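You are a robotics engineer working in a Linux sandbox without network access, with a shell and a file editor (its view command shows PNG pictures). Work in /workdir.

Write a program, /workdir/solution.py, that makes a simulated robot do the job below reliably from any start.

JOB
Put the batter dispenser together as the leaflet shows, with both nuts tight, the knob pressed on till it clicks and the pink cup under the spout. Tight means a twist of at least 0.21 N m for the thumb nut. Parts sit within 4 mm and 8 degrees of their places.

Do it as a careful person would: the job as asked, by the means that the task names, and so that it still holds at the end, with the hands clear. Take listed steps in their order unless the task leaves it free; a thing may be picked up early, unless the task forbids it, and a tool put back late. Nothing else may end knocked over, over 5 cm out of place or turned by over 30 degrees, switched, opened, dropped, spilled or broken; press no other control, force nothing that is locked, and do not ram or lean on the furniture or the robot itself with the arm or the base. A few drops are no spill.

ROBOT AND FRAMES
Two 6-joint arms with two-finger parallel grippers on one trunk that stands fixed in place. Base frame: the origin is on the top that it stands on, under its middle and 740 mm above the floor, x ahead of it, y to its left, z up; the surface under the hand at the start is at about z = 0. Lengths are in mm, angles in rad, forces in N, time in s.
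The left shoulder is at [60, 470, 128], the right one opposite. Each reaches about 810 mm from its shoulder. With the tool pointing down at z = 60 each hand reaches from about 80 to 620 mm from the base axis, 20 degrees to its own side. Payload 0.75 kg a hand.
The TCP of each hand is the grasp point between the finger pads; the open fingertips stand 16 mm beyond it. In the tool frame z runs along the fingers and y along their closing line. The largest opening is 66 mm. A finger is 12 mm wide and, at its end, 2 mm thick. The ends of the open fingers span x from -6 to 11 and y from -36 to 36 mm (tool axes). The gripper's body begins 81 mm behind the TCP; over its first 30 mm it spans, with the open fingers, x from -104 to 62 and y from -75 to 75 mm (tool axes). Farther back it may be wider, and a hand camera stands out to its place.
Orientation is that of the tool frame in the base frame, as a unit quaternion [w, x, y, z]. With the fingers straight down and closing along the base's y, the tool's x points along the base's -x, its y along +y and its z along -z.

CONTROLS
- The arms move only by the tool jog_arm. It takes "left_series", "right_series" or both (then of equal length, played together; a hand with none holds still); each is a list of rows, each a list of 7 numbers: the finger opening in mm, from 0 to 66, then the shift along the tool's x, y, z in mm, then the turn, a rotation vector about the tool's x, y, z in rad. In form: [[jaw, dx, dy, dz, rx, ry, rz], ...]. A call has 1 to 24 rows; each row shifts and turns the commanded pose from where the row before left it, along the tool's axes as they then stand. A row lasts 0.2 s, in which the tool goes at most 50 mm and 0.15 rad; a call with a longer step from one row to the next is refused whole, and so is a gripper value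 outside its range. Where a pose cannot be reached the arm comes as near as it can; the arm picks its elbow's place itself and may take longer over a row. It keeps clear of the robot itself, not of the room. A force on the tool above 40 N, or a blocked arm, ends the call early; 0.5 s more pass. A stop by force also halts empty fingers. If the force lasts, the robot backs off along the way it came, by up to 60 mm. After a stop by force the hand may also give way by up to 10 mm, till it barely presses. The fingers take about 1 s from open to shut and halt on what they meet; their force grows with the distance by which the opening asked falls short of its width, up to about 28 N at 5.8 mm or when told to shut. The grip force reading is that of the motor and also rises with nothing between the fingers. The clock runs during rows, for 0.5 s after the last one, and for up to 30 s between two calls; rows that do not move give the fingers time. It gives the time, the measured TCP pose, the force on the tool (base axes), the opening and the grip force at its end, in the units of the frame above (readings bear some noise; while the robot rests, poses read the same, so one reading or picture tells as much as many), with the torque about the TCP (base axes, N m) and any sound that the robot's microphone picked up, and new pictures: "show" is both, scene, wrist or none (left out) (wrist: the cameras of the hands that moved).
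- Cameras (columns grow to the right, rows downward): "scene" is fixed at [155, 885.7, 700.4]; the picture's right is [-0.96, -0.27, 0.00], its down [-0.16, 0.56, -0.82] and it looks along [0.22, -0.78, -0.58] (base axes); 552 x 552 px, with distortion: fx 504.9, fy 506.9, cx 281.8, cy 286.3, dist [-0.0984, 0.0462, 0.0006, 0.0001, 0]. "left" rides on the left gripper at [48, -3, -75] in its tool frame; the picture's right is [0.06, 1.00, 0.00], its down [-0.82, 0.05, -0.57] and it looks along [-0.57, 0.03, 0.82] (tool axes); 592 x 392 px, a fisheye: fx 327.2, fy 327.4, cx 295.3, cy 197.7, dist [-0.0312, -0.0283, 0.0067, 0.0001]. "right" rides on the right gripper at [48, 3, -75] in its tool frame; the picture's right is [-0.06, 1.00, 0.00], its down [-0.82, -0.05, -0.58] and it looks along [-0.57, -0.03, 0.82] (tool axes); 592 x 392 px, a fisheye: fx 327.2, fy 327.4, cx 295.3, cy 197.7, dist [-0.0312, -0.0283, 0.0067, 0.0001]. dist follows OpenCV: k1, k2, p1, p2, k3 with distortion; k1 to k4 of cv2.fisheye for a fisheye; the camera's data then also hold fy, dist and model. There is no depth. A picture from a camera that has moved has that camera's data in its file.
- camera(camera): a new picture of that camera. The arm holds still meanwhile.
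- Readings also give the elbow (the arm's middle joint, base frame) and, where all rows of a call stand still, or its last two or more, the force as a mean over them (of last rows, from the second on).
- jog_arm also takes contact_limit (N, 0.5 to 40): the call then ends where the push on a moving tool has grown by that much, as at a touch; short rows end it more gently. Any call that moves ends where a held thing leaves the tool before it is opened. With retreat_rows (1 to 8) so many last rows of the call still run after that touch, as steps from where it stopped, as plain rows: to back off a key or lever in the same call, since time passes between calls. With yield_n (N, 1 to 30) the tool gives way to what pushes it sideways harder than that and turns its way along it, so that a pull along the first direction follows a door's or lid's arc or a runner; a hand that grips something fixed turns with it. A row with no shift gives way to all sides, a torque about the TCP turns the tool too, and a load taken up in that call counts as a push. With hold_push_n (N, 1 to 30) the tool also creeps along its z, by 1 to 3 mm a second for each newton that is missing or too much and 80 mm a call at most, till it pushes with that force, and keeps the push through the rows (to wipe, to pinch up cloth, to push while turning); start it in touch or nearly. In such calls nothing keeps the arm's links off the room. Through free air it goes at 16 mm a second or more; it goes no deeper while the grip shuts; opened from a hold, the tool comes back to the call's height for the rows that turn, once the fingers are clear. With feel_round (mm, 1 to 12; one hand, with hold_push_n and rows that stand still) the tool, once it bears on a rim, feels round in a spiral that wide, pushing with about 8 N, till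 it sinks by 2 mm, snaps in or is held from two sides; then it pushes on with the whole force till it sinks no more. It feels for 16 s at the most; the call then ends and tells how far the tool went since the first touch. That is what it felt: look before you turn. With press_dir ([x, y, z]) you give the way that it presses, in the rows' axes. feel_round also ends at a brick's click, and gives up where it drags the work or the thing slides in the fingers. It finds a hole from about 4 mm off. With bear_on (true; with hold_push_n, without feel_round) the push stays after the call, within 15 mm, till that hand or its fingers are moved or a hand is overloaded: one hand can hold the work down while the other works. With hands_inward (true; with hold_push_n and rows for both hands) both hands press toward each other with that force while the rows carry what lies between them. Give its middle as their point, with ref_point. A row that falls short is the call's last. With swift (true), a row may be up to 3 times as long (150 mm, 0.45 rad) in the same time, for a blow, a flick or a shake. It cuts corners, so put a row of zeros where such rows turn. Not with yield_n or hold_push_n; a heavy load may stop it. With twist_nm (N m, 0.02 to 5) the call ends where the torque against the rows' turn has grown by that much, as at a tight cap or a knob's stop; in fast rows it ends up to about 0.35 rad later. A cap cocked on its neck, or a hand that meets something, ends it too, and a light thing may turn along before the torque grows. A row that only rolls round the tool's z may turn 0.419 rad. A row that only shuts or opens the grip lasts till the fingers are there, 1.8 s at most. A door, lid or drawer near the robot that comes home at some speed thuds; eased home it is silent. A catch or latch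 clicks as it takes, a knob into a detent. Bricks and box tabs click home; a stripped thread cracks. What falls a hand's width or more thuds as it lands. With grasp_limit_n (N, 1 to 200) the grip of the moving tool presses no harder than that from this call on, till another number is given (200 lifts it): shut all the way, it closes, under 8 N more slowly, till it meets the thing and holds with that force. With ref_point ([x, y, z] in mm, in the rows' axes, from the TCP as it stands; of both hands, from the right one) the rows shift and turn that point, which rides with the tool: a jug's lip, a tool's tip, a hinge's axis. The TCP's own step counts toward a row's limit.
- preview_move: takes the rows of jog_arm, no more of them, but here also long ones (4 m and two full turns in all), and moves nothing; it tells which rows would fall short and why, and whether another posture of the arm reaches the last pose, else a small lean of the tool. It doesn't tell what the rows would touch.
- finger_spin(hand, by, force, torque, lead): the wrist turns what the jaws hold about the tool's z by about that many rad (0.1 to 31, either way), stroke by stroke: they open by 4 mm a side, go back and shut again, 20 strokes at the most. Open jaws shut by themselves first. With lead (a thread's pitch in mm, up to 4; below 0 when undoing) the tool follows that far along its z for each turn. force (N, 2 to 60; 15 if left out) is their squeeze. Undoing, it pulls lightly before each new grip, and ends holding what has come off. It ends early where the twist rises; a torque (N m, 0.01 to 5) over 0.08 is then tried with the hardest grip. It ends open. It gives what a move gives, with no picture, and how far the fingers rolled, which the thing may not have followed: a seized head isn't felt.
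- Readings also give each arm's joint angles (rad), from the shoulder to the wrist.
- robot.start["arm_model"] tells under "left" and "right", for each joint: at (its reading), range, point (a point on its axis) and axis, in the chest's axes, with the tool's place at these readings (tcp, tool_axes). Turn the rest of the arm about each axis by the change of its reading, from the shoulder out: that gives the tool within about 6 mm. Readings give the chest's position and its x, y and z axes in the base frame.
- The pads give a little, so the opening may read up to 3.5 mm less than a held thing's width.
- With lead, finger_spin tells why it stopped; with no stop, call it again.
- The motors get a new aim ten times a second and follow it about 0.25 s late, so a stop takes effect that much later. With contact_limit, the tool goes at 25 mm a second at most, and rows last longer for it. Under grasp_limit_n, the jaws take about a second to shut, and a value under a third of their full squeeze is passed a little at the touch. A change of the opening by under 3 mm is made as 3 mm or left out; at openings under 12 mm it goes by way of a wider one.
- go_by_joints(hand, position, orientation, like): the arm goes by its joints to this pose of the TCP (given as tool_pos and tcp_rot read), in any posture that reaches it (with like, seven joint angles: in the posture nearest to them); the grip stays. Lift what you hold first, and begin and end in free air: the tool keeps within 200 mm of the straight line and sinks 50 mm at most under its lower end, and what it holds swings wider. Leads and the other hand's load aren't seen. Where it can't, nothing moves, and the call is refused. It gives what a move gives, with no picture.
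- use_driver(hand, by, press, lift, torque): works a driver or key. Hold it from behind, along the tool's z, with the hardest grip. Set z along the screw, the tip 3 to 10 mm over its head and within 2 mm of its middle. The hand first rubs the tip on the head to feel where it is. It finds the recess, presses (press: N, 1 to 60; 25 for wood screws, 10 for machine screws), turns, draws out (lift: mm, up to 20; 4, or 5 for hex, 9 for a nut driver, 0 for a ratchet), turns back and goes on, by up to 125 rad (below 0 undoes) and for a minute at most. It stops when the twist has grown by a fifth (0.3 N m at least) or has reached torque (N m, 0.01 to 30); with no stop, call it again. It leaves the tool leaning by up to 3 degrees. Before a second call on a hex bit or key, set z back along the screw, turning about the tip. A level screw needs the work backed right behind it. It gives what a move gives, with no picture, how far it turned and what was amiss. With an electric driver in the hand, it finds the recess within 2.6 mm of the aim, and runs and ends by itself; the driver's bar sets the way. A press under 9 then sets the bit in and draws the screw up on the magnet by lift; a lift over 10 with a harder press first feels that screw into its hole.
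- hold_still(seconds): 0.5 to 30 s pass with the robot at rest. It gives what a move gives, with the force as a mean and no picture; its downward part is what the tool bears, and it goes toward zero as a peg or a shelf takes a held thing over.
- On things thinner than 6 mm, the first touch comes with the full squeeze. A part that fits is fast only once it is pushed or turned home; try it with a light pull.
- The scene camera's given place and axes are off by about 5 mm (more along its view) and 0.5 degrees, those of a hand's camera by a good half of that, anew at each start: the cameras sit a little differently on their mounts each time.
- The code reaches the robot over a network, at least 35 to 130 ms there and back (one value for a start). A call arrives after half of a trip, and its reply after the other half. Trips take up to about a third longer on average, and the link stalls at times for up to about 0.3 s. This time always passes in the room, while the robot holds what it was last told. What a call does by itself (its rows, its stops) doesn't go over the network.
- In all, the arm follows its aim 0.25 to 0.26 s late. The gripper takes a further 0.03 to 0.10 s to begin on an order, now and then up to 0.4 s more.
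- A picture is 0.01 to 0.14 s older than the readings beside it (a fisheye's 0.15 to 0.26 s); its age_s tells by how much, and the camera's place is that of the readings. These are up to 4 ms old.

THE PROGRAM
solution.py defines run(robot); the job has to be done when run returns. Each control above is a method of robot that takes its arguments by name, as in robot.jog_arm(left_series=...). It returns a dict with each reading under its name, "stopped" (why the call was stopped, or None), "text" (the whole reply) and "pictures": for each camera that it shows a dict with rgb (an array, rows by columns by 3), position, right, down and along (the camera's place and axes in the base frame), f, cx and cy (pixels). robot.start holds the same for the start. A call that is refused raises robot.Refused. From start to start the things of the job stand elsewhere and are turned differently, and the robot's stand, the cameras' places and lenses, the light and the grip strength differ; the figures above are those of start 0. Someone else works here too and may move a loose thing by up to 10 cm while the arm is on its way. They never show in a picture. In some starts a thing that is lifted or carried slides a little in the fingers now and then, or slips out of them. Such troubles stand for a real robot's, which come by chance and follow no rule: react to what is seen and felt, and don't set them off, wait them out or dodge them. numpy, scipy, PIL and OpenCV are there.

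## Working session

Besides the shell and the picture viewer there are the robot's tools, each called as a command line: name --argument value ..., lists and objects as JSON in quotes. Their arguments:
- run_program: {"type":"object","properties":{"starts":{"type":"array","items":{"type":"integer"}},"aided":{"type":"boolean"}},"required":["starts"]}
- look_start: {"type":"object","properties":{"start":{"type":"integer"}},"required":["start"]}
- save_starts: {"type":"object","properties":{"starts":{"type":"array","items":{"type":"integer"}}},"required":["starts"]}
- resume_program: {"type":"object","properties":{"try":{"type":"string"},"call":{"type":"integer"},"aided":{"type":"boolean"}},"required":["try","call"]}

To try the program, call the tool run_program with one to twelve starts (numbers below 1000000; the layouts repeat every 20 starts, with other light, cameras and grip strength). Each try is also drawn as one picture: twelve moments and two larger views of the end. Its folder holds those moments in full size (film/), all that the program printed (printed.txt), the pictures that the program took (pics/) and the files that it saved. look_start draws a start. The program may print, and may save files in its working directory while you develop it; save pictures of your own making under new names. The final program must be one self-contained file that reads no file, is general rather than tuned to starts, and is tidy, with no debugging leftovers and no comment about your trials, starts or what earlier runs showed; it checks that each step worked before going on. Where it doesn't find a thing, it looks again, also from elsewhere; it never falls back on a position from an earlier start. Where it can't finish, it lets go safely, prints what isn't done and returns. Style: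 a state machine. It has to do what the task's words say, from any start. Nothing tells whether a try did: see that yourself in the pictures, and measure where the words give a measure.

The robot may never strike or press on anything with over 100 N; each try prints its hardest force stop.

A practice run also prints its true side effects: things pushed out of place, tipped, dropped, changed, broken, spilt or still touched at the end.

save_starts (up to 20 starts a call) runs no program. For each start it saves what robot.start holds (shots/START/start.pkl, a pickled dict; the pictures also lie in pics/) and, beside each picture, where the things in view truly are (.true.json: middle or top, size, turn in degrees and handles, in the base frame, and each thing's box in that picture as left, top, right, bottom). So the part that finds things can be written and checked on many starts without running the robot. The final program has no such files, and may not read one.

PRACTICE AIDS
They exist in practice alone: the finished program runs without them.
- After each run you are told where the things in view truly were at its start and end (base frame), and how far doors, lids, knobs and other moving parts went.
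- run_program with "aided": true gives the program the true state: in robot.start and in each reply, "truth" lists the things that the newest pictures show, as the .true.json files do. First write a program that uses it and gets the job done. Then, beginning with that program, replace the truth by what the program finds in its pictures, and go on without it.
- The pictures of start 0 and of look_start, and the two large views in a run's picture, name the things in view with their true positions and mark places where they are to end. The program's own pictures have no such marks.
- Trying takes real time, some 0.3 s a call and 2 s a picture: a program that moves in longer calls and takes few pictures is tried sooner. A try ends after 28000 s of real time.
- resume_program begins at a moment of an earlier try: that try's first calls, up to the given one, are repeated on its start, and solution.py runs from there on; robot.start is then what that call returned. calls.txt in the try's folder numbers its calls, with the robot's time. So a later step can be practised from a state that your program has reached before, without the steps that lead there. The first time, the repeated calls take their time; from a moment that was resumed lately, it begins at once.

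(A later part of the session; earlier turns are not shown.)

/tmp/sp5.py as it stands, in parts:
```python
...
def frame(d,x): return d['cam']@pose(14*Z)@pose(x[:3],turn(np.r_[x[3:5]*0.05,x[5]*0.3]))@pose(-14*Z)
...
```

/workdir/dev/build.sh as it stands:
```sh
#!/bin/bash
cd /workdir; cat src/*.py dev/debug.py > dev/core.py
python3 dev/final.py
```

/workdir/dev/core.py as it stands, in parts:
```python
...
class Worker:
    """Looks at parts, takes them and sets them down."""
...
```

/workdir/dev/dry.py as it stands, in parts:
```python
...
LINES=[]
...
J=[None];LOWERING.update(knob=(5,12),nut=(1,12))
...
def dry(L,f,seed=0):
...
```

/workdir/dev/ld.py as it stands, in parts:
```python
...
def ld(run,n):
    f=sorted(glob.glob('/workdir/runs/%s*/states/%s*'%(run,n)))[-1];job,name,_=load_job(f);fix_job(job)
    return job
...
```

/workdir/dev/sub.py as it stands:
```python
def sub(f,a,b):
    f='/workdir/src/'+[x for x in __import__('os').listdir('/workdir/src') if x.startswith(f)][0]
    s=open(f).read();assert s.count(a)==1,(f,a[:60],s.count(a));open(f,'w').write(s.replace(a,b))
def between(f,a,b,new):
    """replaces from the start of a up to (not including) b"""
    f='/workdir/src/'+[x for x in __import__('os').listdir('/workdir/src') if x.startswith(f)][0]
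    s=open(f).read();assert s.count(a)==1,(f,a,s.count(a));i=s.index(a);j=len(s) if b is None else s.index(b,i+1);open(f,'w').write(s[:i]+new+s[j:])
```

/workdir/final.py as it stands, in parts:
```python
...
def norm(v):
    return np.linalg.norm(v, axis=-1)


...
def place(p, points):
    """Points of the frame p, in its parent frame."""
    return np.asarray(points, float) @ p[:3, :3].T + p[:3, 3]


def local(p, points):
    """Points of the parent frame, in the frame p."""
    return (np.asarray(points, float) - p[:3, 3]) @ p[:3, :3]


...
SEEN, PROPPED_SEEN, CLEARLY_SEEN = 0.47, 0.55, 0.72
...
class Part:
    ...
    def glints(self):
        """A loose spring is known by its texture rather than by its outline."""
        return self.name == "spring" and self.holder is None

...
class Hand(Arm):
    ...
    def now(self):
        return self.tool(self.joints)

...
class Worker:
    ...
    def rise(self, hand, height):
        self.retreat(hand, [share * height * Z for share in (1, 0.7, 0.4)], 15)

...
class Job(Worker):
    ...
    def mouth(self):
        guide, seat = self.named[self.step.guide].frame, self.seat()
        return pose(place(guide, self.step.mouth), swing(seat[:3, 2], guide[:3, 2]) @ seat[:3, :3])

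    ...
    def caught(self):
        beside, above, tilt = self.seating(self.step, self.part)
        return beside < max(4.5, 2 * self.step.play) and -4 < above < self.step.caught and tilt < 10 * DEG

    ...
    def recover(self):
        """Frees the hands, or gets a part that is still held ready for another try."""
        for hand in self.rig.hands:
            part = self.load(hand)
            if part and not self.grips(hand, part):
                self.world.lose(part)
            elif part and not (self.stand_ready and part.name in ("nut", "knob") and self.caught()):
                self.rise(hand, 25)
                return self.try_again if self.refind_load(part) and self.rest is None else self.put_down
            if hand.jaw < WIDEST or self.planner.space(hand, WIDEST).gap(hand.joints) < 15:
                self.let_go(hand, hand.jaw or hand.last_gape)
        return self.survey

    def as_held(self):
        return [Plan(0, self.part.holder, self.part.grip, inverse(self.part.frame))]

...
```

```bash
cd /workdir; sed -n 575,720p runs/059_start1211/log.txt | grep -v "bonus" | cut -c1-170; echo; grep -v bonus runs/059_start1216/log.txt | grep -n -B22 -A3 "rod does not" | cut -c1-170;  grep -v bonus runs/059_start1217/log.txt | grep -n -B22 -A3 "rod does not" | cut -c1-170
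```

```text
 698 1098    follow spring 24 0.51 594 [43. 60. 57. 71.]
 698 1098    in hand [-10.9   0.8  35.3] [ -1.1 130.5  -0.3] deg
 699 1100    lined up [ 0.3 -0.2  0.1] [ 0.3 -0.3  0.1] deg
 701 1102    coils [61.5 65.2 61.7 56.5 64.  57.9]
 701 1102    follow spring 5 0.5 631 [58. 43. 55. 77.]
 701 1103    follow spring 24 0.5 738 [52. 47. 55. 76.]
 701 1103    in hand [-12.8   0.3  37.4] [ -1.3 130.6   1.1] deg
 705 1107    lined up [-0.2 -0.3  0.2] [0.3 0.  0.3] deg
 705 1107 STATE insert the spring over the rod
 705 1107      lower h 64.2 push -0.1 off [ 0. -0.] [-5.8  4.3 -3.7]
 706 1107      lower h 61.3 push 0.3 off [-0.7  0.3] [0.2 0.2 1.4]
 707 1108      lower h 56.7 push -0.0 off [ 0.2 -0.7] [-2.7  2.6 -1.9]
 708 1109      lower h 51.0 push 0.2 off [-0.4 -0.1] [-0.3  0.3  0.5]
 709 1110      lower h 47.9 push 2.7 off [-0.6  0.1] [ 0.5 -0.5  2.6]
 710 1112      lower h 43.8 push 3.5 off [0.4 0.2] [-0.6  0.1  1.6]
 711 1114      lower h 40.9 push 2.0 off [ 0.6 -0.3] [-0.4  1.7  1.9]
 712 1116      lower h 34.9 push -0.0 off [ 1.3 -0.9] [ 4.6 -3.7  0.6]
 713 1118      lower h 32.1 push 1.6 off [ 0.3 -0.5] [ 0.6 -0.2  2.6]
 714 1120      lower h 27.9 push 0.7 off [-1.1  0.5] [0.8 0.4 3. ]
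 715 1121      lower h 21.2 push -0.0 off [0.4 0. ] [ 0.3 -0.5  1.7]
 716 1123      lower h 15.0 push 0.2 off [ 0.9 -0.2] [-0.3  1.3  1.6]
 717 1124      lower h 10.5 push 0.9 off [-0.2  0.6] [1.3 0.4 2.1]
 718 1126      lower h 3.8 push -0.1 off [-0.2 -0.6] [ 6.8 -5.4  1.9]
 719 1128      lower h 1.4 push 0.1 off [-0.5 -0. ] [1.2 0.2 1.7]
 720 1130      lower h -0.0 push 1.1 off [ 0.3 -0.2] [-1.8  1.7  0. ]
 722 1132    coils [64.7 56.  58.8 50.  48.1 53.7]
 722 1132    follow spring 5 0.41 282 [64. 28. 42. 35.]
 722 1133    follow spring 24 0.45 303 [64. 33. 38. 65.]
 722 1133 TROUBLE the spring has slipped 
 722 1133 STATE recover the spring over the rod
 726 1139    coils [69.5 69.7 69.2 63.5 58.5 70.7]
 726 1139 STATE try_again the spring over the rod
 726 1139 STATE approach the spring over the rod
 727 1154 TROUBLE no free route for the left hand 
 727 1154 STATE recover the spring over the rod
 731 1166    coils [64.9 64.5 67.3 61.1 60.4 59.6]
 731 1166 STATE try_again the spring over the rod
 731 1166 STATE approach the spring over the rod
 737 1185    coils [76.3 77.2 74.  53.2 53.1 63.6]
 737 1185    follow spring 5 0.39 448 [78. 20. 38. 81.]
 737 1185    follow spring 24 0.47 301 [63. 38. 40. 81.]
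 737 1185 TROUBLE the spring has slipped 
 737 1185 STATE recover the spring over the rod
 741 1191    coils [51.4 66.7 60.6 67.1 64.8 62.9]
 741 1191 STATE try_again the spring over the rod
 741 1191 STATE approach the spring over the rod
 745 1195    coils [59.7 58.6 62.5 63.9 66.7 65.7]
 745 1196    follow spring 5 0.27 371 [65. 18. 59. 67.]
 745 1196    follow spring 24 0.44 333 [58. 38. 48. 69.]
 745 1196 TROUBLE the spring has slipped 
 745 1196 STATE recover the spring over the rod
 749 1201    coils [63.1 65.6 69.2 70.  71.2 69.4]
 749 1201 STATE try_again the spring over the rod
 749 1201 STATE put_down the spring over the rod
 753 1214    follow spring 5 0.69 145 [ 69. 100.]
 753 1214    follow spring 24 0.75 153 [ 75. 100.]
 755 1216      lower h 4.5 push 0.0 off [0.6 0.5] [ 0.3 -1.4  1.6]
 756 1217      lower h 0.1 push -0.9 off [-0.6  0.7] [-0.2  2.9  2. ]
 757 1218      lower h -3.1 push -1.0 off [-0.3  0.7] [-0.5  4.3  0.8]
 759 1220 STATE survey the spring over the rod
 788 1258    board [366.2  29.6  -0.1] [0.  0.  0.3] deg (np.float64(0.7831599479843954), 3076)
 788 1263    follow stand 5 0.77 2163 [ 71.  60.  70.  75.  89.  88.  91.  53.  96.  78.  92.  79.  40.  53.   0.  55.   0.  57.  58.  54.   0.   0.  59.  48.  90.  92.  
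  78.   0.  82.   0.  67.  82.   0.   0.   0.   0.   0.   0.   0.   0.   0.  72.  70.  70.  90.  89.   0.  74.  78.  60. 100.   0.  67.  71.  76.  58.  79.   0.  78.   0.
   0.  80.   0.   0.   0.   0.  83.  69.  79.  70.  90.  85.  89.  72.  84.  81.  72.  73.]
 788 1267 STATE next_step the spring over the rod
 792 1278    levelled 0.68 -> 0.67
 792 1278 STATE assess the spring over the rod
 792 1278 STATE choose_grasp the spring over the rod
 792 1282 plan left 2.38 pitch 50 None
 792 1282 STATE pick the spring over the rod
 795 1287    follow spring 5 0.42 136 [42.]
 795 1287    follow spring 24 0.56 138 [56.]
 798 1289    follow spring 5 0.43 159 [43.]
 798 1289    follow spring 24 0.47 159 [47.]
 802 1292    grip opening 14.5
 804 1295    coils [81.  73.5 62.9 68.7 67.7 65.5]
 804 1295    follow spring 5 0.8 504 [80.]
 804 1295    in hand [13.5  0.2 20.7] [-160.2   -0.    80.4] deg
 804 1295 STATE approach the spring over the rod
 809 1310    coils [63.1 59.5 60.7 55.2 60.1 52.4]
 809 1310    follow spring 5 0.64 685 [62. 69. 78. 70.]
 809 1310    follow spring 24 0.65 686 [63. 71. 78. 69.]
 809 1310    in hand [13.1  0.2 21.3] [-160.3   -0.2   80.8] deg
 812 1314    lined up [ 0.  -0.5  0.7] [-0.2  0.1 -0.4] deg
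 814 1317    coils [61.  61.5 54.5 59.6 53.2 59.8]
 814 1317    follow spring 5 0.66 677 [62. 79. 71. 77.]
 814 1318    follow spring 24 0.65 676 [61. 78. 71. 76.]
 814 1318    in hand [13.3  0.3 21.6] [-160.7    0.2   80.5] deg
 817 1321    lined up [-0.6  0.5  0.3] [-0.4 -0.   0. ] deg
 817 1321 STATE insert the spring over the rod
 817 1321      lower h 64.3 push 0.4 off [-0. -0.] [ 0.5 -1.   2.2]
 818 1322      lower h 61.8 push 1.1 off [0.1 0.1] [ 0.4 -0.4  1.8]
 819 1323      lower h 57.5 push 0.8 off [-1.2  0.3] [ 0.4 -0.5  2.8]
 820 1325      lower h 52.5 push 0.3 off [ 0.2 -0.2] [-0.2 -0.6  2.7]
 821 1326      lower h 46.5 push 1.2 off [ 1.1 -0.5] [0.2 0.  2.1]
 822 1327      lower h 41.6 push 0.4 off [0.1 0.2] [-0.4  1.4  0.9]
 823 1328      lower h 34.4 push 0.2 off [-0.2  0.5] [-1.4  0.8  1.2]
 824 1329      lower h 26.6 push -0.0 off [ 0.5 -0.4] [ 3.3 -5.7  0.2]
 825 1330      lower h 23.2 push 1.1 off [0.  0.3] [ 0.2  1.2 -0.1]
 826 1331      lower h 19.3 push 2.8 off [ 0. -0.] [0.2 0.1 2.4]
 827 1331      lower h 15.0 push 0.2 off [ 0.2 -0.9] [-1.2 -0.1  1.4]
 828 1332      lower h 9.4 push 0.6 off [-0.8 -0.3] [-0.8 -0.8  2.4]
 829 1333      lower h 6.2 push 0.6 off [ 0.1 -0.2] [-0.2  0.1 -0.7]
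 830 1334      lower h 3.7 push 2.7 off [0.4 0.3] [ 0.  -0.9  2. ]
 831 1334      lower h -1.4 push 0.6 off [-0.1 -0.8] [ 0.3  2.7 -0.3]
 833 1339    coils [67.1 63.4 68.8 64.8 58.4 63.2]
 833 1339    follow spring 5 0.7 484 [71. 68. 62. 56.]
 833 1340    follow spring 24 0.69 489 [63. 86. 65. 59.]
 833 1340    in hand [13.2  0.5 20.8] [-159.9    2.4   78.8] deg
 833 1340    seating [ 0.2 21.3  3.6]
 833 1340 STATE release the spring over the rod
 835 1343 STATE check the spring over the rod
 837 1344    TRUTH dispenser stand [283.0, -17.0, 103.0] -102.0 0 [12.0, 193.0]
 837 1344    TRUTH valve spring [283.0, -19.0, 201.0] -111.0 1 [187.0, 215.0]
 837 1345    follow spring 5 0.47 150 [47. 47. 68. 69.]
 837 1345    follow spring 24 0.47 159 [59. 31. 67. 70.]
 837 1345 check spring 0.46 [0.4 0.1 0. ]
 837 1345 STATE step_done the spring over the rod
 837 1345 STATE next_step the spring over the rod
 843 1354    levelled 0.87 -> 0.88
 843 1354 STATE assess the lid on the funnel
 843 1354 STATE choose_grasp the lid on the funnel
 843 1355 plan right 0.60 pitch 15 None
 843 1355 STATE pick the lid on the funnel
 846 1357    follow lid 5 0.87 386 [87.]
 850 1360    follow lid 5 0.87 378 [87.]
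 856 1364    grip opening 24.4
 858 1367    follow lid 5 0.82 327 [82.]
 858 1367    in hand [ 7.4  0.3 30. ] [ 102.2 -132.3  -13.8] deg
 858 1367 STATE approach the lid on the funnel
 863 1377    follow lid 5 0.84 579 [88. 80.  0. 51. 83. 69.]
 863 1377    in hand [ 7.6  0.3 30. ] [ 102.2 -132.3  -13.9] deg
 865 1380    lined up [-0.1 -0.1  2.7] [ 0.6 -0.2 -0.2] deg
 867 1381    follow lid 5 0.84 576 [ 88.  80.   0.  53. 100.  70.]

432- 648  955    lined up [-0.5 -0.9  3. ] [-1.7 -1.  -1.9] deg
433- 648  955 STATE insert the rod in the funnel
434- 648  955      lower h 142.5 push -0.0 off [-0. -0.] [-3.3 -6.8 -6.6]
435- 649  956      lower h 136.6 push -2.8 off [1. 2.] [2.1 2.7 2.9]
436- 650  957      lower h 130.0 push -0.0 off [ 0.2 -0.9] [4.1 6.8 5. ]
437- 651  958      lower h 116.9 push 0.0 off [-1.3  0.1] [ 0.3 -0.3  0.6]
438- 652  959      lower h 102.3 push 0.2 off [-0.1 -0.4] [-0.5 -0.8  0.5]
439- 653  960      lower h 89.0 push 0.4 off [1.9 1.4] [3.6 6.4 2.5]
440- 654  961      lower h 78.5 push 2.4 off [0.2 0.8] [0.6 0.9 0.8]
441- 655  961      lower h 65.9 push 0.2 off [-0.6 -0.1] [-0.1 -1.3  0.7]
442- 656  962      lower h 52.0 push 0.2 off [ 0.9 -0. ] [0.4 1.3 1.5]
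443- 657  964      lower h 34.1 push -0.3 off [-2.3 -0.4] [3.2 5.5 1.1]
444- 658  965      lower h 21.8 push -1.1 off [0.5 1. ] [-3.7 -5.3 -2. ]
445- 659  967      lower h 14.7 push 0.1 off [0.8 1.3] [-3.1 -5.1 -1.7]
446- 660  968      lower h 12.4 push 2.7 off [0.9 1.9] [-3.1 -4.9  2.2]
447- 661  970      lower h 11.7 push 1.1 off [2.  3.4] [-4.8 -5.7  1.6]
448- 662  971      lower h 11.5 push 4.9 off [2.2 3.3] [-2.2 -3.3  6. ]
449- 663  973      lower h 10.9 push 8.7 off [3.1 4.4] [-0.9 -1.6  9.6]
450- 665  975    follow rod 5 0.68 170 [68. 70. 89. 89.  0. 97.]
451- 665  976    follow rod 24 0.74 166 [73. 75. 89. 88.  0. 97.]
452- 665  976    in hand [121.3   0.7 121.9] [129.5 -73.8 -53. ] deg
453- 665  976    seating [5.2 9.1 2.3]
454: 665  976 TROUBLE the rod does not go on 
455- 665  976 STATE recover the rod in the funnel
456- 669  985 STATE try_again the rod in the funnel
457- 669  985 STATE approach the rod in the funnel
498- 766 1185      lower h 137.1 push 0.4 off [0.2 1.5] [-1.  -4.1 -4.3]
499- 767 1186      lower h 136.6 push 2.9 off [-0.4  1.6] [-0.8  0.2 -1.5]
500- 768 1187      lower h 131.8 push 0.6 off [ 0.2 -0.6] [1.  1.9 3.4]
501- 769 1187      lower h 127.9 push 0.6 off [ 0.2 -1.5] [-2.4 -4.2 -5.2]
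502- 770 1189      lower h 116.9 push 0.6 off [-1.1  2.6] [3.6 6.8 4.4]
503- 771 1190      lower h 106.3 push 0.4 off [ 1.7 -0.4] [0.5 1.1 2.7]
504- 772 1191      lower h 91.0 push 0.2 off [ 0.4 -1.6] [1.1 1.  2.2]
505- 773 1192      lower h 73.9 push 0.1 off [-0.4 -0.4] [-2.2 -3.1 -2.6]
506- 774 1194      lower h 60.0 push 0.0 off [ 1.6 -0.5] [3.8 6.  3.2]
507- 775 1195      lower h 47.9 push 0.1 off [ 2.2 -1.1] [0.  0.3 0.4]
508- 776 1196      lower h 32.3 push 0.0 off [ 0.1 -0.8] [-1.1 -4.  -2. ]
509- 777 1199      lower h 18.9 push 0.3 off [ 1.5 -2. ] [3.5 6.5 2.8]
510- 778 1202      lower h 11.2 push -0.0 off [ 2.  -2.1] [-0.3  0.   1.3]
511- 779 1203      lower h 7.1 push 0.2 off [ 2.  -1.9] [ 0.3 -0.3  1.6]
512- 780 1206      lower h 4.9 push 0.5 off [ 2.  -1.9] [-0.7 -1.4  0.5]
513- 781 1208      lower h 1.9 push 0.4 off [ 1.4 -2. ] [-2.4 -4.   0.4]
514- 782 1212      lower h 1.9 push 3.3 off [ 1.5 -2. ] [-1.4 -1.4  4.8]
515- 783 1214      lower h 1.8 push 6.1 off [ 1.3 -2.1] [-1.9 -4.4  5.5]
516- 785 1217    follow rod 5 0.59 155 [ 66.  47.  77.  67. 100.  96.]
517- 785 1217    follow rod 24 0.69 151 [ 74.  60.  77.  68. 100.  97.]
518- 785 1218    in hand [124.6   1.5 117.9] [  68.1 -117.5  -29.4] deg
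519- 785 1218    seating [7.7 0.5 5.3]
520: 785 1218 TROUBLE the rod does not go on 
521- 785 1218 STATE recover the rod in the funnel
522- 791 1236 STATE try_again the rod in the funnel
523- 791 1236 STATE approach the rod in the funnel
```

```bash
cd /workdir; cat src/60_world.py; cat src/78_finder.py
```

```text
# ------------------------------------------------------------------------ the world

SEEN, PROPPED_SEEN, CLEARLY_SEEN = 0.47, 0.55, 0.72


def spread(across, up, tilt, spin=0.0):
    return np.array([across, across, up, tilt, tilt, spin]) + 1e-4


class Part:
    """A rigid thing. Its frame is given in the world, or in the tool of the arm that holds it; its mark is the middle of its colour."""

    def __init__(self, name):
        self.name, self.solids, self.grip = name, SOLIDS[name](), GRIPS.get(name, [None])[0]
        self.skin = np.vstack([solid.skin(5 if self.grip else 12) for solid in self.solids])
        self.middle = (self.skin.min(0) + self.skin.max(0)) / 2
        self.reach, self.mark = norm(self.skin - self.middle).max(), PLUG * Z if name == "rod" else self.middle
        self.frame, self.holder, self.held_solids = None, None, self.solids

    def shape(self):
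        return self.solids if self.holder is None else self.held_solids

    def glints(self):
        """A loose spring is known by its texture rather than by its outline."""
        return self.name == "spring" and self.holder is None

    def least_support(self):
        """How much of its outline has to lie on edges where it is expected; a black nut and a loose spring show less."""
        return SEEN - 0.09 * (self.name == "nut" or self.glints())

    def absorb(self, step):
        self.frame = nudged(self.frame @ pose(self.middle), step) @ pose(-self.middle)

    def pose_at(self, joints):
        return self.frame if self.holder is None else self.holder.tool(joints[self.holder]) @ self.frame

    def centre(self):
        return place(self.frame, self.middle)

    def spins(self):
        """The turns about its axis that leave the part as it is."""
        count = 2 if self.name in ("stand", "yoke") else 24
        return [pose(0 * Z, turn(Z * 2 * np.pi * i / count)) for i in range(count)]

    def hides(self, at, points, eye):
        points, eye = local(at, points), local(at, eye)
        way = unit(points - eye)
        near = norm(np.cross(way, self.middle - eye)) < self.reach
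        hidden = np.zeros(len(points), bool)
        if near.any():
            hidden[near] = np.any([solid.hides(points[near], eye) for solid in self.shape()], 0)
        return hidden

    def outline(self, at, eye, spacing):
        """Points, spacing rad apart, and tangents of the outline that the part does not hide itself."""
        step = spacing * max(norm(local(at, eye) - self.middle), 60)
        points, tangents = joined([solid.outline(local(at, eye), step) for solid in self.shape()])
        points, tangents = place(at, points), tangents @ at[:3, :3].T
        shown = ~self.hides(at, points, eye)
        return points[shown], tangents[shown]


class World:
    """Kalman filter over the arms' corrections and the parts' poses."""

    def __init__(self):
        self.slots, self.covariance, self.parts = {}, np.zeros((0, 0)), []

    def enter(self, item, spread):
        """Gives an item of the state a fresh uncertainty, a vector of spreads or a covariance."""
        size = len(self.covariance)
        if item not in self.slots:
            self.slots[item] = np.arange(size, size + len(spread))
            self.covariance = np.pad(self.covariance, (0, len(spread)))
        self.covariance[self.slots[item]] = self.covariance[:, self.slots[item]] = 0
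        self.loosen(item, spread)

    def loosen(self, item, spread):
        spread = np.asarray(spread, float)
        self.covariance[np.ix_(self.slots[item], self.slots[item])] += np.diag(spread ** 2) if spread.ndim == 1 else spread

    def loosen_together(self, parts, spread):
        """Allows for a common motion of some parts, about the first one's origin and along the world's axes."""
        motion = twists(pose(parts[0].frame[:3, 3])) * spread
        steps = np.vstack([twists(inverse(part.frame @ pose(part.middle))) @ motion for part in parts])
        slots = np.concatenate([self.slots[part] for part in parts])
        self.covariance[np.ix_(slots, slots)] += steps @ steps.T

    def put(self, part, frame, spread, holder=None):
        """Sets a part's frame; spread is along and about the axes of that frame's parent."""
        part.frame, part.holder = frame, holder
        axes = np.kron(np.eye(2), frame[:3, :3].T)
        self.enter(part, axes @ np.diag(np.square(spread)) @ axes.T)
        if part not in self.parts:
            self.parts.append(part)

    def attach(self, part, base, offset, spread):
        """Sets a part at an offset from its base, sharing that one's uncertainty."""
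        self.put(part, base.frame @ offset, spread)
        link = twists(inverse(part.frame @ pose(part.middle)) @ base.frame @ pose(base.middle))
        own, shared = self.slots[part], link @ self.covariance[self.slots[base]]
        self.covariance[own] += shared
        self.covariance[:, own] += shared.T
        self.loosen(part, shared[:, self.slots[base]] @ link.T)

    def lose(self, part):
        part.frame = part.holder = None
        if part in self.parts:
            self.parts.remove(part)

    def snapshot(self):
        return self.covariance.copy(), list(self.parts), {item: dict(vars(item)) for item in self.slots}

    def restore(self, snapshot, views=()):
        covariance, self.parts, fields = snapshot[0], list(snapshot[1]), snapshot[2]
        self.covariance[:len(covariance), :len(covariance)] = covariance
        for item, values in fields.items():
            vars(item).update(values)
        for view in views:
            view.locate()

    def visible(self, view, part, at=None, spacing=3.0):
        """Points, pixels and normals of the part's outline, as far as nothing hides it."""
        points, tangents = part.outline(part.pose_at(view.joints) if at is None else at, view.eye, spacing / view.focal[0])
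        pixels, normals = view.normals(points, tangents)
        shown = sample(view.free, pixels) > 0.99
        shown[shown] = self.in_sight(view.owner, view.eye, points[shown], part, view.joints, view.openings)
        return points[shown], pixels[shown], normals[shown]

    def in_sight(self, owner, eye, points, but, joints, openings):
        shown = np.ones(len(points), bool)
        for other in self.parts:
            if other is not but and shown.any():
                shown[shown] = ~other.hides(other.pose_at(joints), points[shown] + 3 * Z * (other.name == "board"), eye)
        for arm in joints:
            if arm is not owner and shown.any():
                shown[shown] = ~arm_hides(arm.links(joints[arm]), openings[arm], points[shown], eye)
        return shown

    def motions(self, view, part):
        """Motion of the part against the camera, for each number of the state."""
        out = np.zeros((6, len(self.covariance)))
        out[:, self.slots[part]] = twists(part.pose_at(view.joints) @ pose(part.middle))
        if part.holder is not None:
            out[:, self.slots[part.holder]] = part.holder.sensitivity(view.joints[part.holder], False)
        out[:, self.slots[view.owner]] -= view.owner.sensitivity(view.joints[view.owner], True)
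        return out

    def support(self, views, part, at=None):
        """The share of the part's visible outline that lies on edges, and its number of points."""
        found = []
        for view in views:
            _, pixels, normals = self.visible(view, part, at)
            if len(pixels):
                miss, strength = view.edges(pixels, normals, 1.0)
                found.extend((abs(miss) < 0.9) & (strength > 3))
        return np.mean(found) if found else 0.0, len(found)

    def fit(self, views, parts, reaches=(2.5, 1.5, 1, 1), searches=()):
        """Updates the state from the parts' outlines: first searched for so many pixels, then led to the edges within reach."""
        items = [item for item in self.slots if not isinstance(item, Part) or item.frame is not None]
        size = len(self.covariance)
        prior = np.linalg.inv(self.covariance)
        shake_prior = np.diag(np.repeat([0.15, 0.0005], 3) ** -2.0)
        total, shakes = np.zeros(size), [np.zeros(6) for _ in views]
        for view in views:
            view.shake = np.eye(4)
            view.locate()
        for reach, search in [(search / 2, search) for search in searches] + [(reach, 0) for reach in reaches]:
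            terms = [self.edge_terms(view, parts, reach, search) for view in views]
            step, shake_steps = np.zeros(size), [np.zeros(6) for _ in views]
            for _ in range(3):
                information, pull, backs = prior.copy(), -prior @ total, []
                for rows, shake, shake_step in zip(terms, shakes, shake_steps):
                    both, push = np.zeros((size + 6, size + 6)), np.zeros(size + 6)
                    for slopes, motion, miss, weight in rows:
                        rest = miss - slopes @ (motion @ np.r_[step, shake_step])
                        weight = weight / (1 + (rest / (0.6 * reach)) ** 2) ** (1 if search else 2)
                        both += motion.T @ (slopes.T @ (slopes * weight[:, None])) @ motion
                        push += motion.T @ (slopes.T @ (weight * miss))
                    ease = np.linalg.inv(both[size:, size:] + shake_prior)
                    link, own = both[:size, size:], push[size:] - shake_prior @ shake
                    information += both[:size, :size] - link @ ease @ link.T
                    pull += push[:size] - link @ ease @ own
                    backs.append((ease, link, own))
                step = np.linalg.solve(information, pull)
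                shake_steps = [ease @ (own - link.T @ step) for ease, link, own in backs]
            total += step
            for item in items:
                item.absorb(step[self.slots[item]])
            for view, shake, shake_step in zip(views, shakes, shake_steps):
                shake += shake_step
                view.shake = nudged(view.shake, shake_step)
                view.locate()
        covariance = np.linalg.inv(information)
        self.covariance = (covariance + covariance.T) / 2

    def edge_terms(self, view, parts, reach, search):
        rows = []
        for part in parts:
            points, pixels, normals = self.visible(view, part)
            if len(points) < 8:
                continue
            if search:
                miss, weight = view.match(pixels, normals, search, part.glints())
            else:
                miss, strength = view.edges(pixels, normals, reach)
                weight = strength / (strength + 8) / reach ** 2 / (1 + len(points) / 120)
            motion = np.c_[self.motions(view, part), -twists(view.pose)]
            rows.append((view.slopes(points, normals), motion, miss, weight))
        return rows


# ----------------------------------------------------------------------------- finding

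# The outline of the bare part of the table, in the board's frame.
TABLE = np.array([(-425, -440, 0), (375, -440, 0), (375, 590, 0), (-425, 590, 0), (-425, -440, 0)])


def table_grid(step):
    xs, ys = np.arange(-116, 760, step), np.arange(-560, 560, step)
    return np.stack(np.meshgrid(xs, ys, [0.0], indexing="ij"), -1)[:, :, 0]


def colour_share(masks, colour, points):
    """In what share of the views, each within its mask, a point has the colour; near views count for more."""
    hits, total = np.zeros(points.shape[:-1]), np.zeros(points.shape[:-1])
    for view, mask in masks.items():
        pixels = view.project(points)
        weight = sample(mask, pixels) * (250 / norm(points - view.eye).clip(250)) ** 2
        hits += weight * sample(view.tints[colour], pixels) / 255
        total += weight
    return hits / (total + 0.15)


def attitudes(part):
    """The rotations in which a part is looked for."""
    if part.name == "leaflet":
        return [turn(Z * yaw * DEG) @ turn(Y * LEAFLET_LEAN) for yaw in range(-30, 31, 5)]
    if part.name in ("stand", "yoke"):
        return [turn(Z * yaw * DEG) for yaw in range(0, 180, 5)]
    tilts = dict(funnel=(0, 66, 75, 180), rod=(0, 84, 96), spring=(0, 90), lid=(0, 17, 150, 180)).get(part.name, (0, 22, 48, 75, 100, 135, 180))
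    return [turn(Z * heading) @ turn(Y * tilt * DEG) for tilt in tilts
            for heading in np.linspace(0, 2 * np.pi, 1 + int((14 + part.reach / 4) * np.sin(tilt * DEG)), endpoint=False)]


def all_attitudes(part):
    """Rotations all round, as far as they differ for the part."""
    flat = part.name == "yoke"
    return [turn(Z * heading) @ turn(Y * tilt) @ turn(Z * spin) for tilt in np.arange(0, 91 if flat else 181, 15) * DEG
            for heading in np.linspace(0, 2 * np.pi, 1 + int(24 * np.sin(tilt)), endpoint=False) for spin in np.arange(0, 180 if flat else 1, 15) * DEG]


class Finder:
    """Finds parts by their colour, then by their outline, in several views at once."""

    def __init__(self, world, board):
        self.world, self.board, self.dice = world, board, np.random.default_rng(0)

    def find_board(self, views):
        """Finds the board as wood on green, and calibrates the arms on it."""
        grid, masks, options = table_grid(8), {view: view.free for view in views}, []
        wood = (colour_share(masks, "wood", grid) - colour_share(masks, "green", grid)).astype(np.float32)
        offsets = np.stack(np.meshgrid(*[np.arange(-480, 481, 8)] * 2, [0], indexing="ij"), -1)[:, :, 0]
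        for yaw in np.arange(-45, 46, 2) * DEG:
            beyond = (abs(offsets @ turn(Z * yaw))[..., :2] - BOARD_HALF).max(-1)
            merit = cv2.filter2D(wood, -1, -np.sign(beyond) * (abs(beyond) < 48), borderType=cv2.BORDER_CONSTANT)
            options.append((merit.max(), pose(grid.reshape(-1, 3)[merit.argmax()], turn(Z * yaw))))
        saved = self.world.snapshot()
        self.world.put(self.board, max(options, key=lambda option: option[0])[1], spread(15, 0.2, 0.0005, 0.04))
        self.world.fit(views, [self.board], (24, 16, 10, 6, 4, 3, 2, 1.5, 1))
        log("   board", describe(self.board.frame), self.world.support(views, self.board))
        if self.world.support(views, self.board)[0] < SEEN:
            self.world.lose(self.board)
            self.world.restore(saved, views)
        return self.board.frame is not None

    def floor(self, points):
        """The height of what a thing at these points would lie on."""
        height = BOARD_TOP * (abs(local(self.board.frame, points)[..., :2]) < BOARD_HALF).all(-1)
        for part in self.world.parts:
            if part.name == "stand":
                on_plate = (abs(local(part.frame, points)[..., :2]) < PLATE_HALF).all(-1)
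                height = np.where(on_plate, part.frame[2, 3] + PLATE_TOP, height)
        return height

    def sunk(self, part):
        """How deep a small part would lie in its floor."""
        skin = place(part.frame, part.skin)
        return (self.floor(skin).min() - skin[:, 2].min()) * (part.name in SMALL)

    def unexplained(self, view, colour):
        """The mask of a view without the known things that might have this colour."""
        mask, clouds = view.free.copy(), list(FIXTURES)
        for part in self.world.parts:
            if colour in ("steel", "glint", "black", "pale") or COLOURS.get(part.name) in (colour, "pink") or part.name == "leaflet":
                flat = part is self.board or (part.name == "stand" and colour != "steel")
                clouds += [place(part.pose_at(view.joints), solid.skin(8)) for solid in part.solids[flat:]]
        for cloud in clouds:
            cloud = cloud[local(view.pose, cloud)[:, 2] > 0]
            if len(cloud) > 2:
                cv2.fillConvexPoly(mask, cv2.convexHull(view.project(cloud).round().astype(np.int32)), 0)
        return cv2.erode(mask, np.ones((7, 7), np.uint8))

    def table_mask(self, view):
        outline = place(self.board.frame, np.linspace(TABLE[:-1], TABLE[1:], 20, axis=1).reshape(-1, 3))
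        return cv2.fillPoly(np.zeros_like(view.free), [view.project(outline).round().astype(np.int32)], 1)

    def spots(self, views, part, count):
        """Places on the table that have the part's colour and that nothing known explains."""
        step = np.clip(part.reach / 8, 3, 8)
        grid = table_grid(step)
        heights = dict(leaflet=(50,), stand=(22,), funnel=(45, 100), rod=(8, PLUG), spring=(7, 14)).get(part.name, (part.middle[2],))
        masks, merit = {view: self.unexplained(view, COLOURS[part.name]) * self.table_mask(view) for view in views}, 0
        open_table = (norm(grid) > 75) & (np.hypot((grid[..., 0] - 60).clip(0), abs(grid[..., 1]) - 470) > 125)
        for height in heights:
            share = colour_share(masks, COLOURS[part.name], grid + Z * (self.floor(grid)[..., None] + height)) * open_table
            blur = min(part.reach, 100 if part.name != "rod" else 12) / 3 / step
            merit = np.maximum(merit, cv2.GaussianBlur(share, (0, 0), blur) - 0.5 * cv2.GaussianBlur(share, (0, 0), 3 * blur))
        peaks = (merit == cv2.dilate(merit, np.ones((7, 7), np.uint8))) & (merit > max(0.04, 0.3 * merit.max()))
        return sorted(zip(merit[peaks], grid[peaks]), key=lambda peak: -peak[0])[:count]

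    def merits(self, views, part, frame, motions, blur, covers=()):
        """How well the part's outline matches, to about blur mm, after each of some small motions (4 x 4) of the frame."""
        edges, total = 0, 1e-6
        for view in views:
            points, tangents = part.outline(frame, view.eye, max(part.reach / 12, 3) / 300)
            for cover in covers:
                shown = ~cover.hides(cover.frame, points, view.eye)
                points, tangents, total = points[shown], tangents[shown], total + 0.3 * np.sum(~shown)
            if len(points) > 8:
                zoom = max(np.round(800 / norm(view.eye - points.mean(0))) / 2, 1)
                pixels = view.project(points @ motions[:, :3, :3].transpose(0, 2, 1) + motions[:, None, :3, 3])
                edges += view.agreement(pixels, view.normals(points, tangents)[1], blur * zoom, part.glints()).sum(1) * zoom ** 0.5
                total += 0.7 * sample(view.free, pixels).sum(1) + 0.3 * len(points)
        return edges / total + np.zeros(len(motions))

    def scatter(self, pivot, doubt, count):
        """Random small motions along and about the axes of a pivot; the first one is none."""
        steps = self.dice.normal(0, doubt, (count, 6)) * (np.arange(count) > 0)[:, None]
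        motions = np.tile(np.eye(4), (count, 1, 1))
        motions[:, :3, :3], motions[:, :3, 3] = Rotation.from_rotvec(steps[:, 3:]).as_matrix(), steps[:, :3]
        return pivot @ motions @ inverse(pivot)

    def polish(self, views, part, frame, doubt, covers=()):
        """Climbs to the nearest pose that matches well: (merit, frame)."""
        for blur, share in ((3, 1.0), (2, 0.6), (1.5, 0.4), (1, 0.25), (1, 0.15)):
            motions = self.scatter(pose(place(frame, part.middle)), share * doubt, 120)
            merits = self.merits(views, part, frame, motions, blur, covers)
            frame = motions[merits.argmax()] @ frame
        return merits.max(), frame

    def find_coils(self, view, part, tilt):
        """Finds the wire of a held spring, whose many edges would mislead a plain fit; returns its support."""
        tool, options, fits = part.holder.tool(view.joints[part.holder]), [], []
        for phase in np.arange(12) * np.pi / 6:
            part.held_solids, frame = coil_solids(phase), tool @ part.frame
            for share, count in ((1, 1500), (0.2, 300)):
                motions = self.scatter(tool @ pose(part.centre()), share * np.array([2.5, 0.2, 2.5, 0.005, tilt, 0.005]), count)
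                merits = self.merits([view], part, frame, motions, 0.12)
                frame = motions[merits.argmax()] @ frame
            options.append((merits.max(), part.held_solids, inverse(tool) @ frame))
        for _, solids, frame in sorted(options, key=lambda option: -option[0])[:6]:
            saved, part.held_solids = self.world.snapshot(), solids
            self.world.put(part, frame, spread(2, 2, 0.03, 0.03), part.holder)
            self.world.fit([view], [part], (2, 1.5, 1, 1))
            fits.append((self.world.support([view], part)[0], self.world.snapshot()))
            self.world.restore(saved, [view])
        log("   coils", np.array([fit[0] for fit in fits]) * 100)
        support, snapshot = max(fits, key=lambda fit: fit[0])
        self.world.restore(snapshot, [view])
        return support

    def poses_at(self, views, part, spot):
        """The likeliest poses of a part that lies near a spot, and no lower than that: (merit, frame) each."""
        centre = np.r_[spot[:2], max(self.floor(spot), spot[2]) + min(part.middle[2], 50)]
        views = [view for view in views if sample(view.free, view.project(centre[None]))[0] > 0] or views
        views = sorted(views, key=lambda view: norm(view.eye - centre))[:5]
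        reach = dict(leaflet=160, funnel=40, rod=90, stand=75, yoke=40).get(part.name, 8)
        steps = np.linspace(-reach, reach, int(np.sqrt(reach) * 1.1) * 2 + 1)
        motions = np.array([pose((x, y, 0)) for x in steps for y in steps])
        found = []
        for rotation in attitudes(part):
            frame = pose(spot - rotation @ part.middle, rotation)
            skin = place(frame, part.skin)
            frame[2, 3] += (self.floor(skin).clip(spot[2]) - skin[:, 2]).max()
            for rise in dict(yoke=(0, 12), stand=(0, -6)).get(part.name, (0,)):
                merits = self.merits(views, part, shifted(frame, rise * Z), motions, 3 if reach > 8 else 1.5)
                found.append((merits.max() + 0.03 * (abs(rotation[2, 2]) > 0.99), shifted(motions[merits.argmax()] @ frame, rise * Z)))
        doubt = spread(steps[1] - steps[0], 3, 0, 0) + np.r_[0, 0, 0, np.full(3, min(5 / part.reach, 0.2))]
        found = sorted(found, key=lambda option: -option[0])
        best_of_each_tilt = np.unique([round(frame[2, 2], 2) for _, frame in found], return_index=True)[1]
        polished = [self.polish(views, part, found[rank][1], doubt) for rank in sorted({0, 1, 2, 3, *best_of_each_tilt})]
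        return sorted(polished, key=lambda option: -option[0])[:4] + [option for option in found[:8] if abs(option[1][2, 2]) > 0.99][:1]

    def choose(self, views, part, guesses, searches=()):
        """Enters the part at the best of some (bonus, frame) guesses, doubting those that hide most of it; returns its support, 0 if none fits."""
        fits, tilt = [], min(4 / part.reach, 0.15)
        for bonus, frame in guesses:
            saved = self.world.snapshot()
            self.world.put(part, frame, spread(3, 3, tilt, tilt))
            self.world.fit(views, [part], (2.5, 2, 1.5, 1, 1), searches)
            support, count = self.world.support(views, part)
            log("     ", part.name, "bonus %.2f support %.2f" % (bonus, support), count, place(part.frame, part.middle), "tilt %.0f" % (lean(part.frame) / DEG))
            if support > SEEN and count > 20:
                support -= 0.04 * np.clip(self.sunk(part) - 2, 0, 8)
                fits.append((support + bonus, support, count, self.world.snapshot()))
            self.world.restore(saved, views)
            self.world.lose(part)
        if not fits:
            return 0.0
        most = max(fit[2] for fit in fits)
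        _, support, _, snapshot = max(fits, key=lambda fit: fit[0] * min(2 * fit[2] / most, 1) ** 0.5)
        self.world.restore(snapshot, views)
        return support

    def find(self, views, part):
        """Enters the part where the views of the whole table show it; tells whether they do."""
        self.world.lose(part)
        found = []
        for tint, spot in self.spots(views, part, 3):
            if tint ** 2 * 0.3 > max([score for score, _ in found], default=0):
                found += [(merit * tint ** 2 / 2, frame) for merit, frame in self.poses_at(views, part, spot)]
        return self.choose(views, part, [guess for guess in sorted(found, key=lambda guess: -guess[0])[:5] if guess[0] > 0.015]) > 0

    def poses_about(self, views, part, anchor):
        """The likeliest poses of a part, in whatever attitude, that have its mark near an anchor: (merit, frame) each."""
        views = [view for view in views if sample(view.free, view.project(anchor[None]))[0] > 0]
        views = sorted(views, key=lambda view: norm(view.eye - anchor))[:5]
        stride, tilt, found = np.clip(part.reach / 10, 3, 10), min(8 / part.reach, 0.2), []
        motions = np.array([pose(stride * np.array(shift)) for shift in itertools.product(range(-2, 3), repeat=3)])
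        covers = [other for other in self.world.parts if other.name == "funnel"]
        for rotation in all_attitudes(part):
            frame = pose(anchor - rotation @ part.mark, rotation)
            merits = self.merits(views, part, frame, motions, 3, covers)
            found.append((merits.max(), motions[merits.argmax()] @ frame))
        found = sorted(found, key=lambda option: -option[0])[:6]
        return [self.polish(views, part, frame, spread(stride, stride, tilt, tilt), covers) for _, frame in found]

    def find_propped(self, views, part, seat):
        """Enters a part that has fallen onto or against the dispenser, at its colour or near its seat; tells whether it is there."""
        colour, steps, size = COLOURS[part.name], np.arange(-200, 201, 8.0), 12 if part.name == "rod" else part.reach
        grid = np.stack(np.meshgrid(seat[0, 3] + steps, seat[1, 3] + steps, np.arange(16, 280, 8.0), indexing="ij"), -1)
        share = gaussian_filter(colour_share({view: self.unexplained(view, colour) for view in views}, colour, grid), size / 24)
        anchors = grid.reshape(-1, 3)[share.argmax()], place(seat, part.mark) + 20 * Z
        guesses = [(0, frame) for anchor in anchors for _, frame in self.poses_about(views, part, anchor)]
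        if self.choose(views, part, guesses, (8, 4)) < PROPPED_SEEN:
            self.world.lose(part)
        return part.frame is not None

    def refind(self, views, part):
        """Enters the part anew from close views of the place where it was; tells whether they show it."""
        before, saved = part.frame, self.world.snapshot()
        if self.choose(views, part, [(0, before)], (10, 4)) < CLEARLY_SEEN:
            self.world.restore(saved, views)
            guesses = self.poses_at(views, part, part.centre() * [1, 1, 0])
            if part.reach > 40 and 10 * DEG < lean(before) < 170 * DEG:
                guesses += self.poses_about(views, part, place(before, part.mark))
            self.choose(views, part, [(0, frame) for _, frame in guesses] + [(0, before)], (4,))
        return part.frame is not None
```

```bash
cd /workdir; cat > /tmp/e.py <<'E'
exec(open('/workdir/dev/sub.py').read())
sub('90','''                self.rise(hand, 25)
''','''                self.rise(hand, self.depth_in_guide(part) + 25)
''')
sub('90','''    def as_held(self):''','''    def depth_in_guide(self, part):
        """How far a held part has to be drawn up till its foot is out of its guide."""
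        foot = local(self.mouth(), place(part.holder.now(), part.frame[:3, 3]))
        return max(-foot[2], 0) * (self.at_guide and norm(foot[:2]) < 45)

    def as_held(self):''')
sub('90','beside < max(4.5, 2 * self.step.play)','beside < max(4.5, 4 * self.step.play)')
sub('60','''a black nut and a loose spring show less."""
        return SEEN - 0.09 * (self.name == "nut" or self.glints())''','''a black nut and a spring show less."""
        return SEEN - 0.09 * (self.name in ("nut", "spring"))''')
E
python3 /tmp/e.py; bash dev/build.sh; cp final.py solution.py; ls runs/059_start1216/states | grep -i -E "recover" ; ls runs/059_start1217/states | grep -i -E "recover"; ls runs/059_start1211/states | grep -i -E "recover"
```

```text
unused []
undefined set()
2585 lines; longest 152
0665_recover.pkl
0670_recover.pkl
0811_recover.pkl
0425_recover.pkl
0642_recover.pkl
0706_recover.pkl
0785_recover.pkl
0792_recover.pkl
0298_recover.pkl
0641_recover.pkl
0722_recover.pkl
0727_recover.pkl
0737_recover.pkl
0745_recover.pkl
```

```bash
cd /workdir; cat > /tmp/t.py <<'E'
__name__='x'
exec(open('/workdir/dev/dry.py').read())
Worker.refind_load=lambda s,p:True
for run,n in (('059_start1216','0665_recover'),('059_start1217','0785_recover'),('059_start1211','0722_recover')):
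    j=ld(run,n);J[0]=j;LINES.clear();h=j.part.holder
    z0=h.now()[2,3];print(run,j.part.name,'depth',j.depth_in_guide(j.part))
    st=j.recover
    for i in range(4):
        t=time.time()
        try: nx=st()
        except Trouble as e: print('  TROUBLE',e);break
        print('  ',st.__name__,'%.1fs'%(time.time()-t),'dz %.0f'%(h.now()[2,3]-z0));st=nx
E
OMP_NUM_THREADS=1 python3 /tmp/t.py
```

```text
059_start1216 rod depth 125.35414422630059
   recover 0.0s dz 105
   try_again 0.0s dz 105
   approach 0.4s dz 131
   insert 0.0s dz -10
059_start1217 rod depth 134.0107565466787
   recover 0.0s dz 159
   try_again 0.0s dz 159
   approach 0.4s dz 140
   insert 0.0s dz 1
059_start1211 spring depth 60.84181081155874
   recover 0.0s dz 86
   try_again 0.0s dz 86
   approach 1.2s dz 63
   insert 0.0s dz -1
```

```bash
cd /workdir; cmp final.py solution.py && echo same
```

```text
same
```

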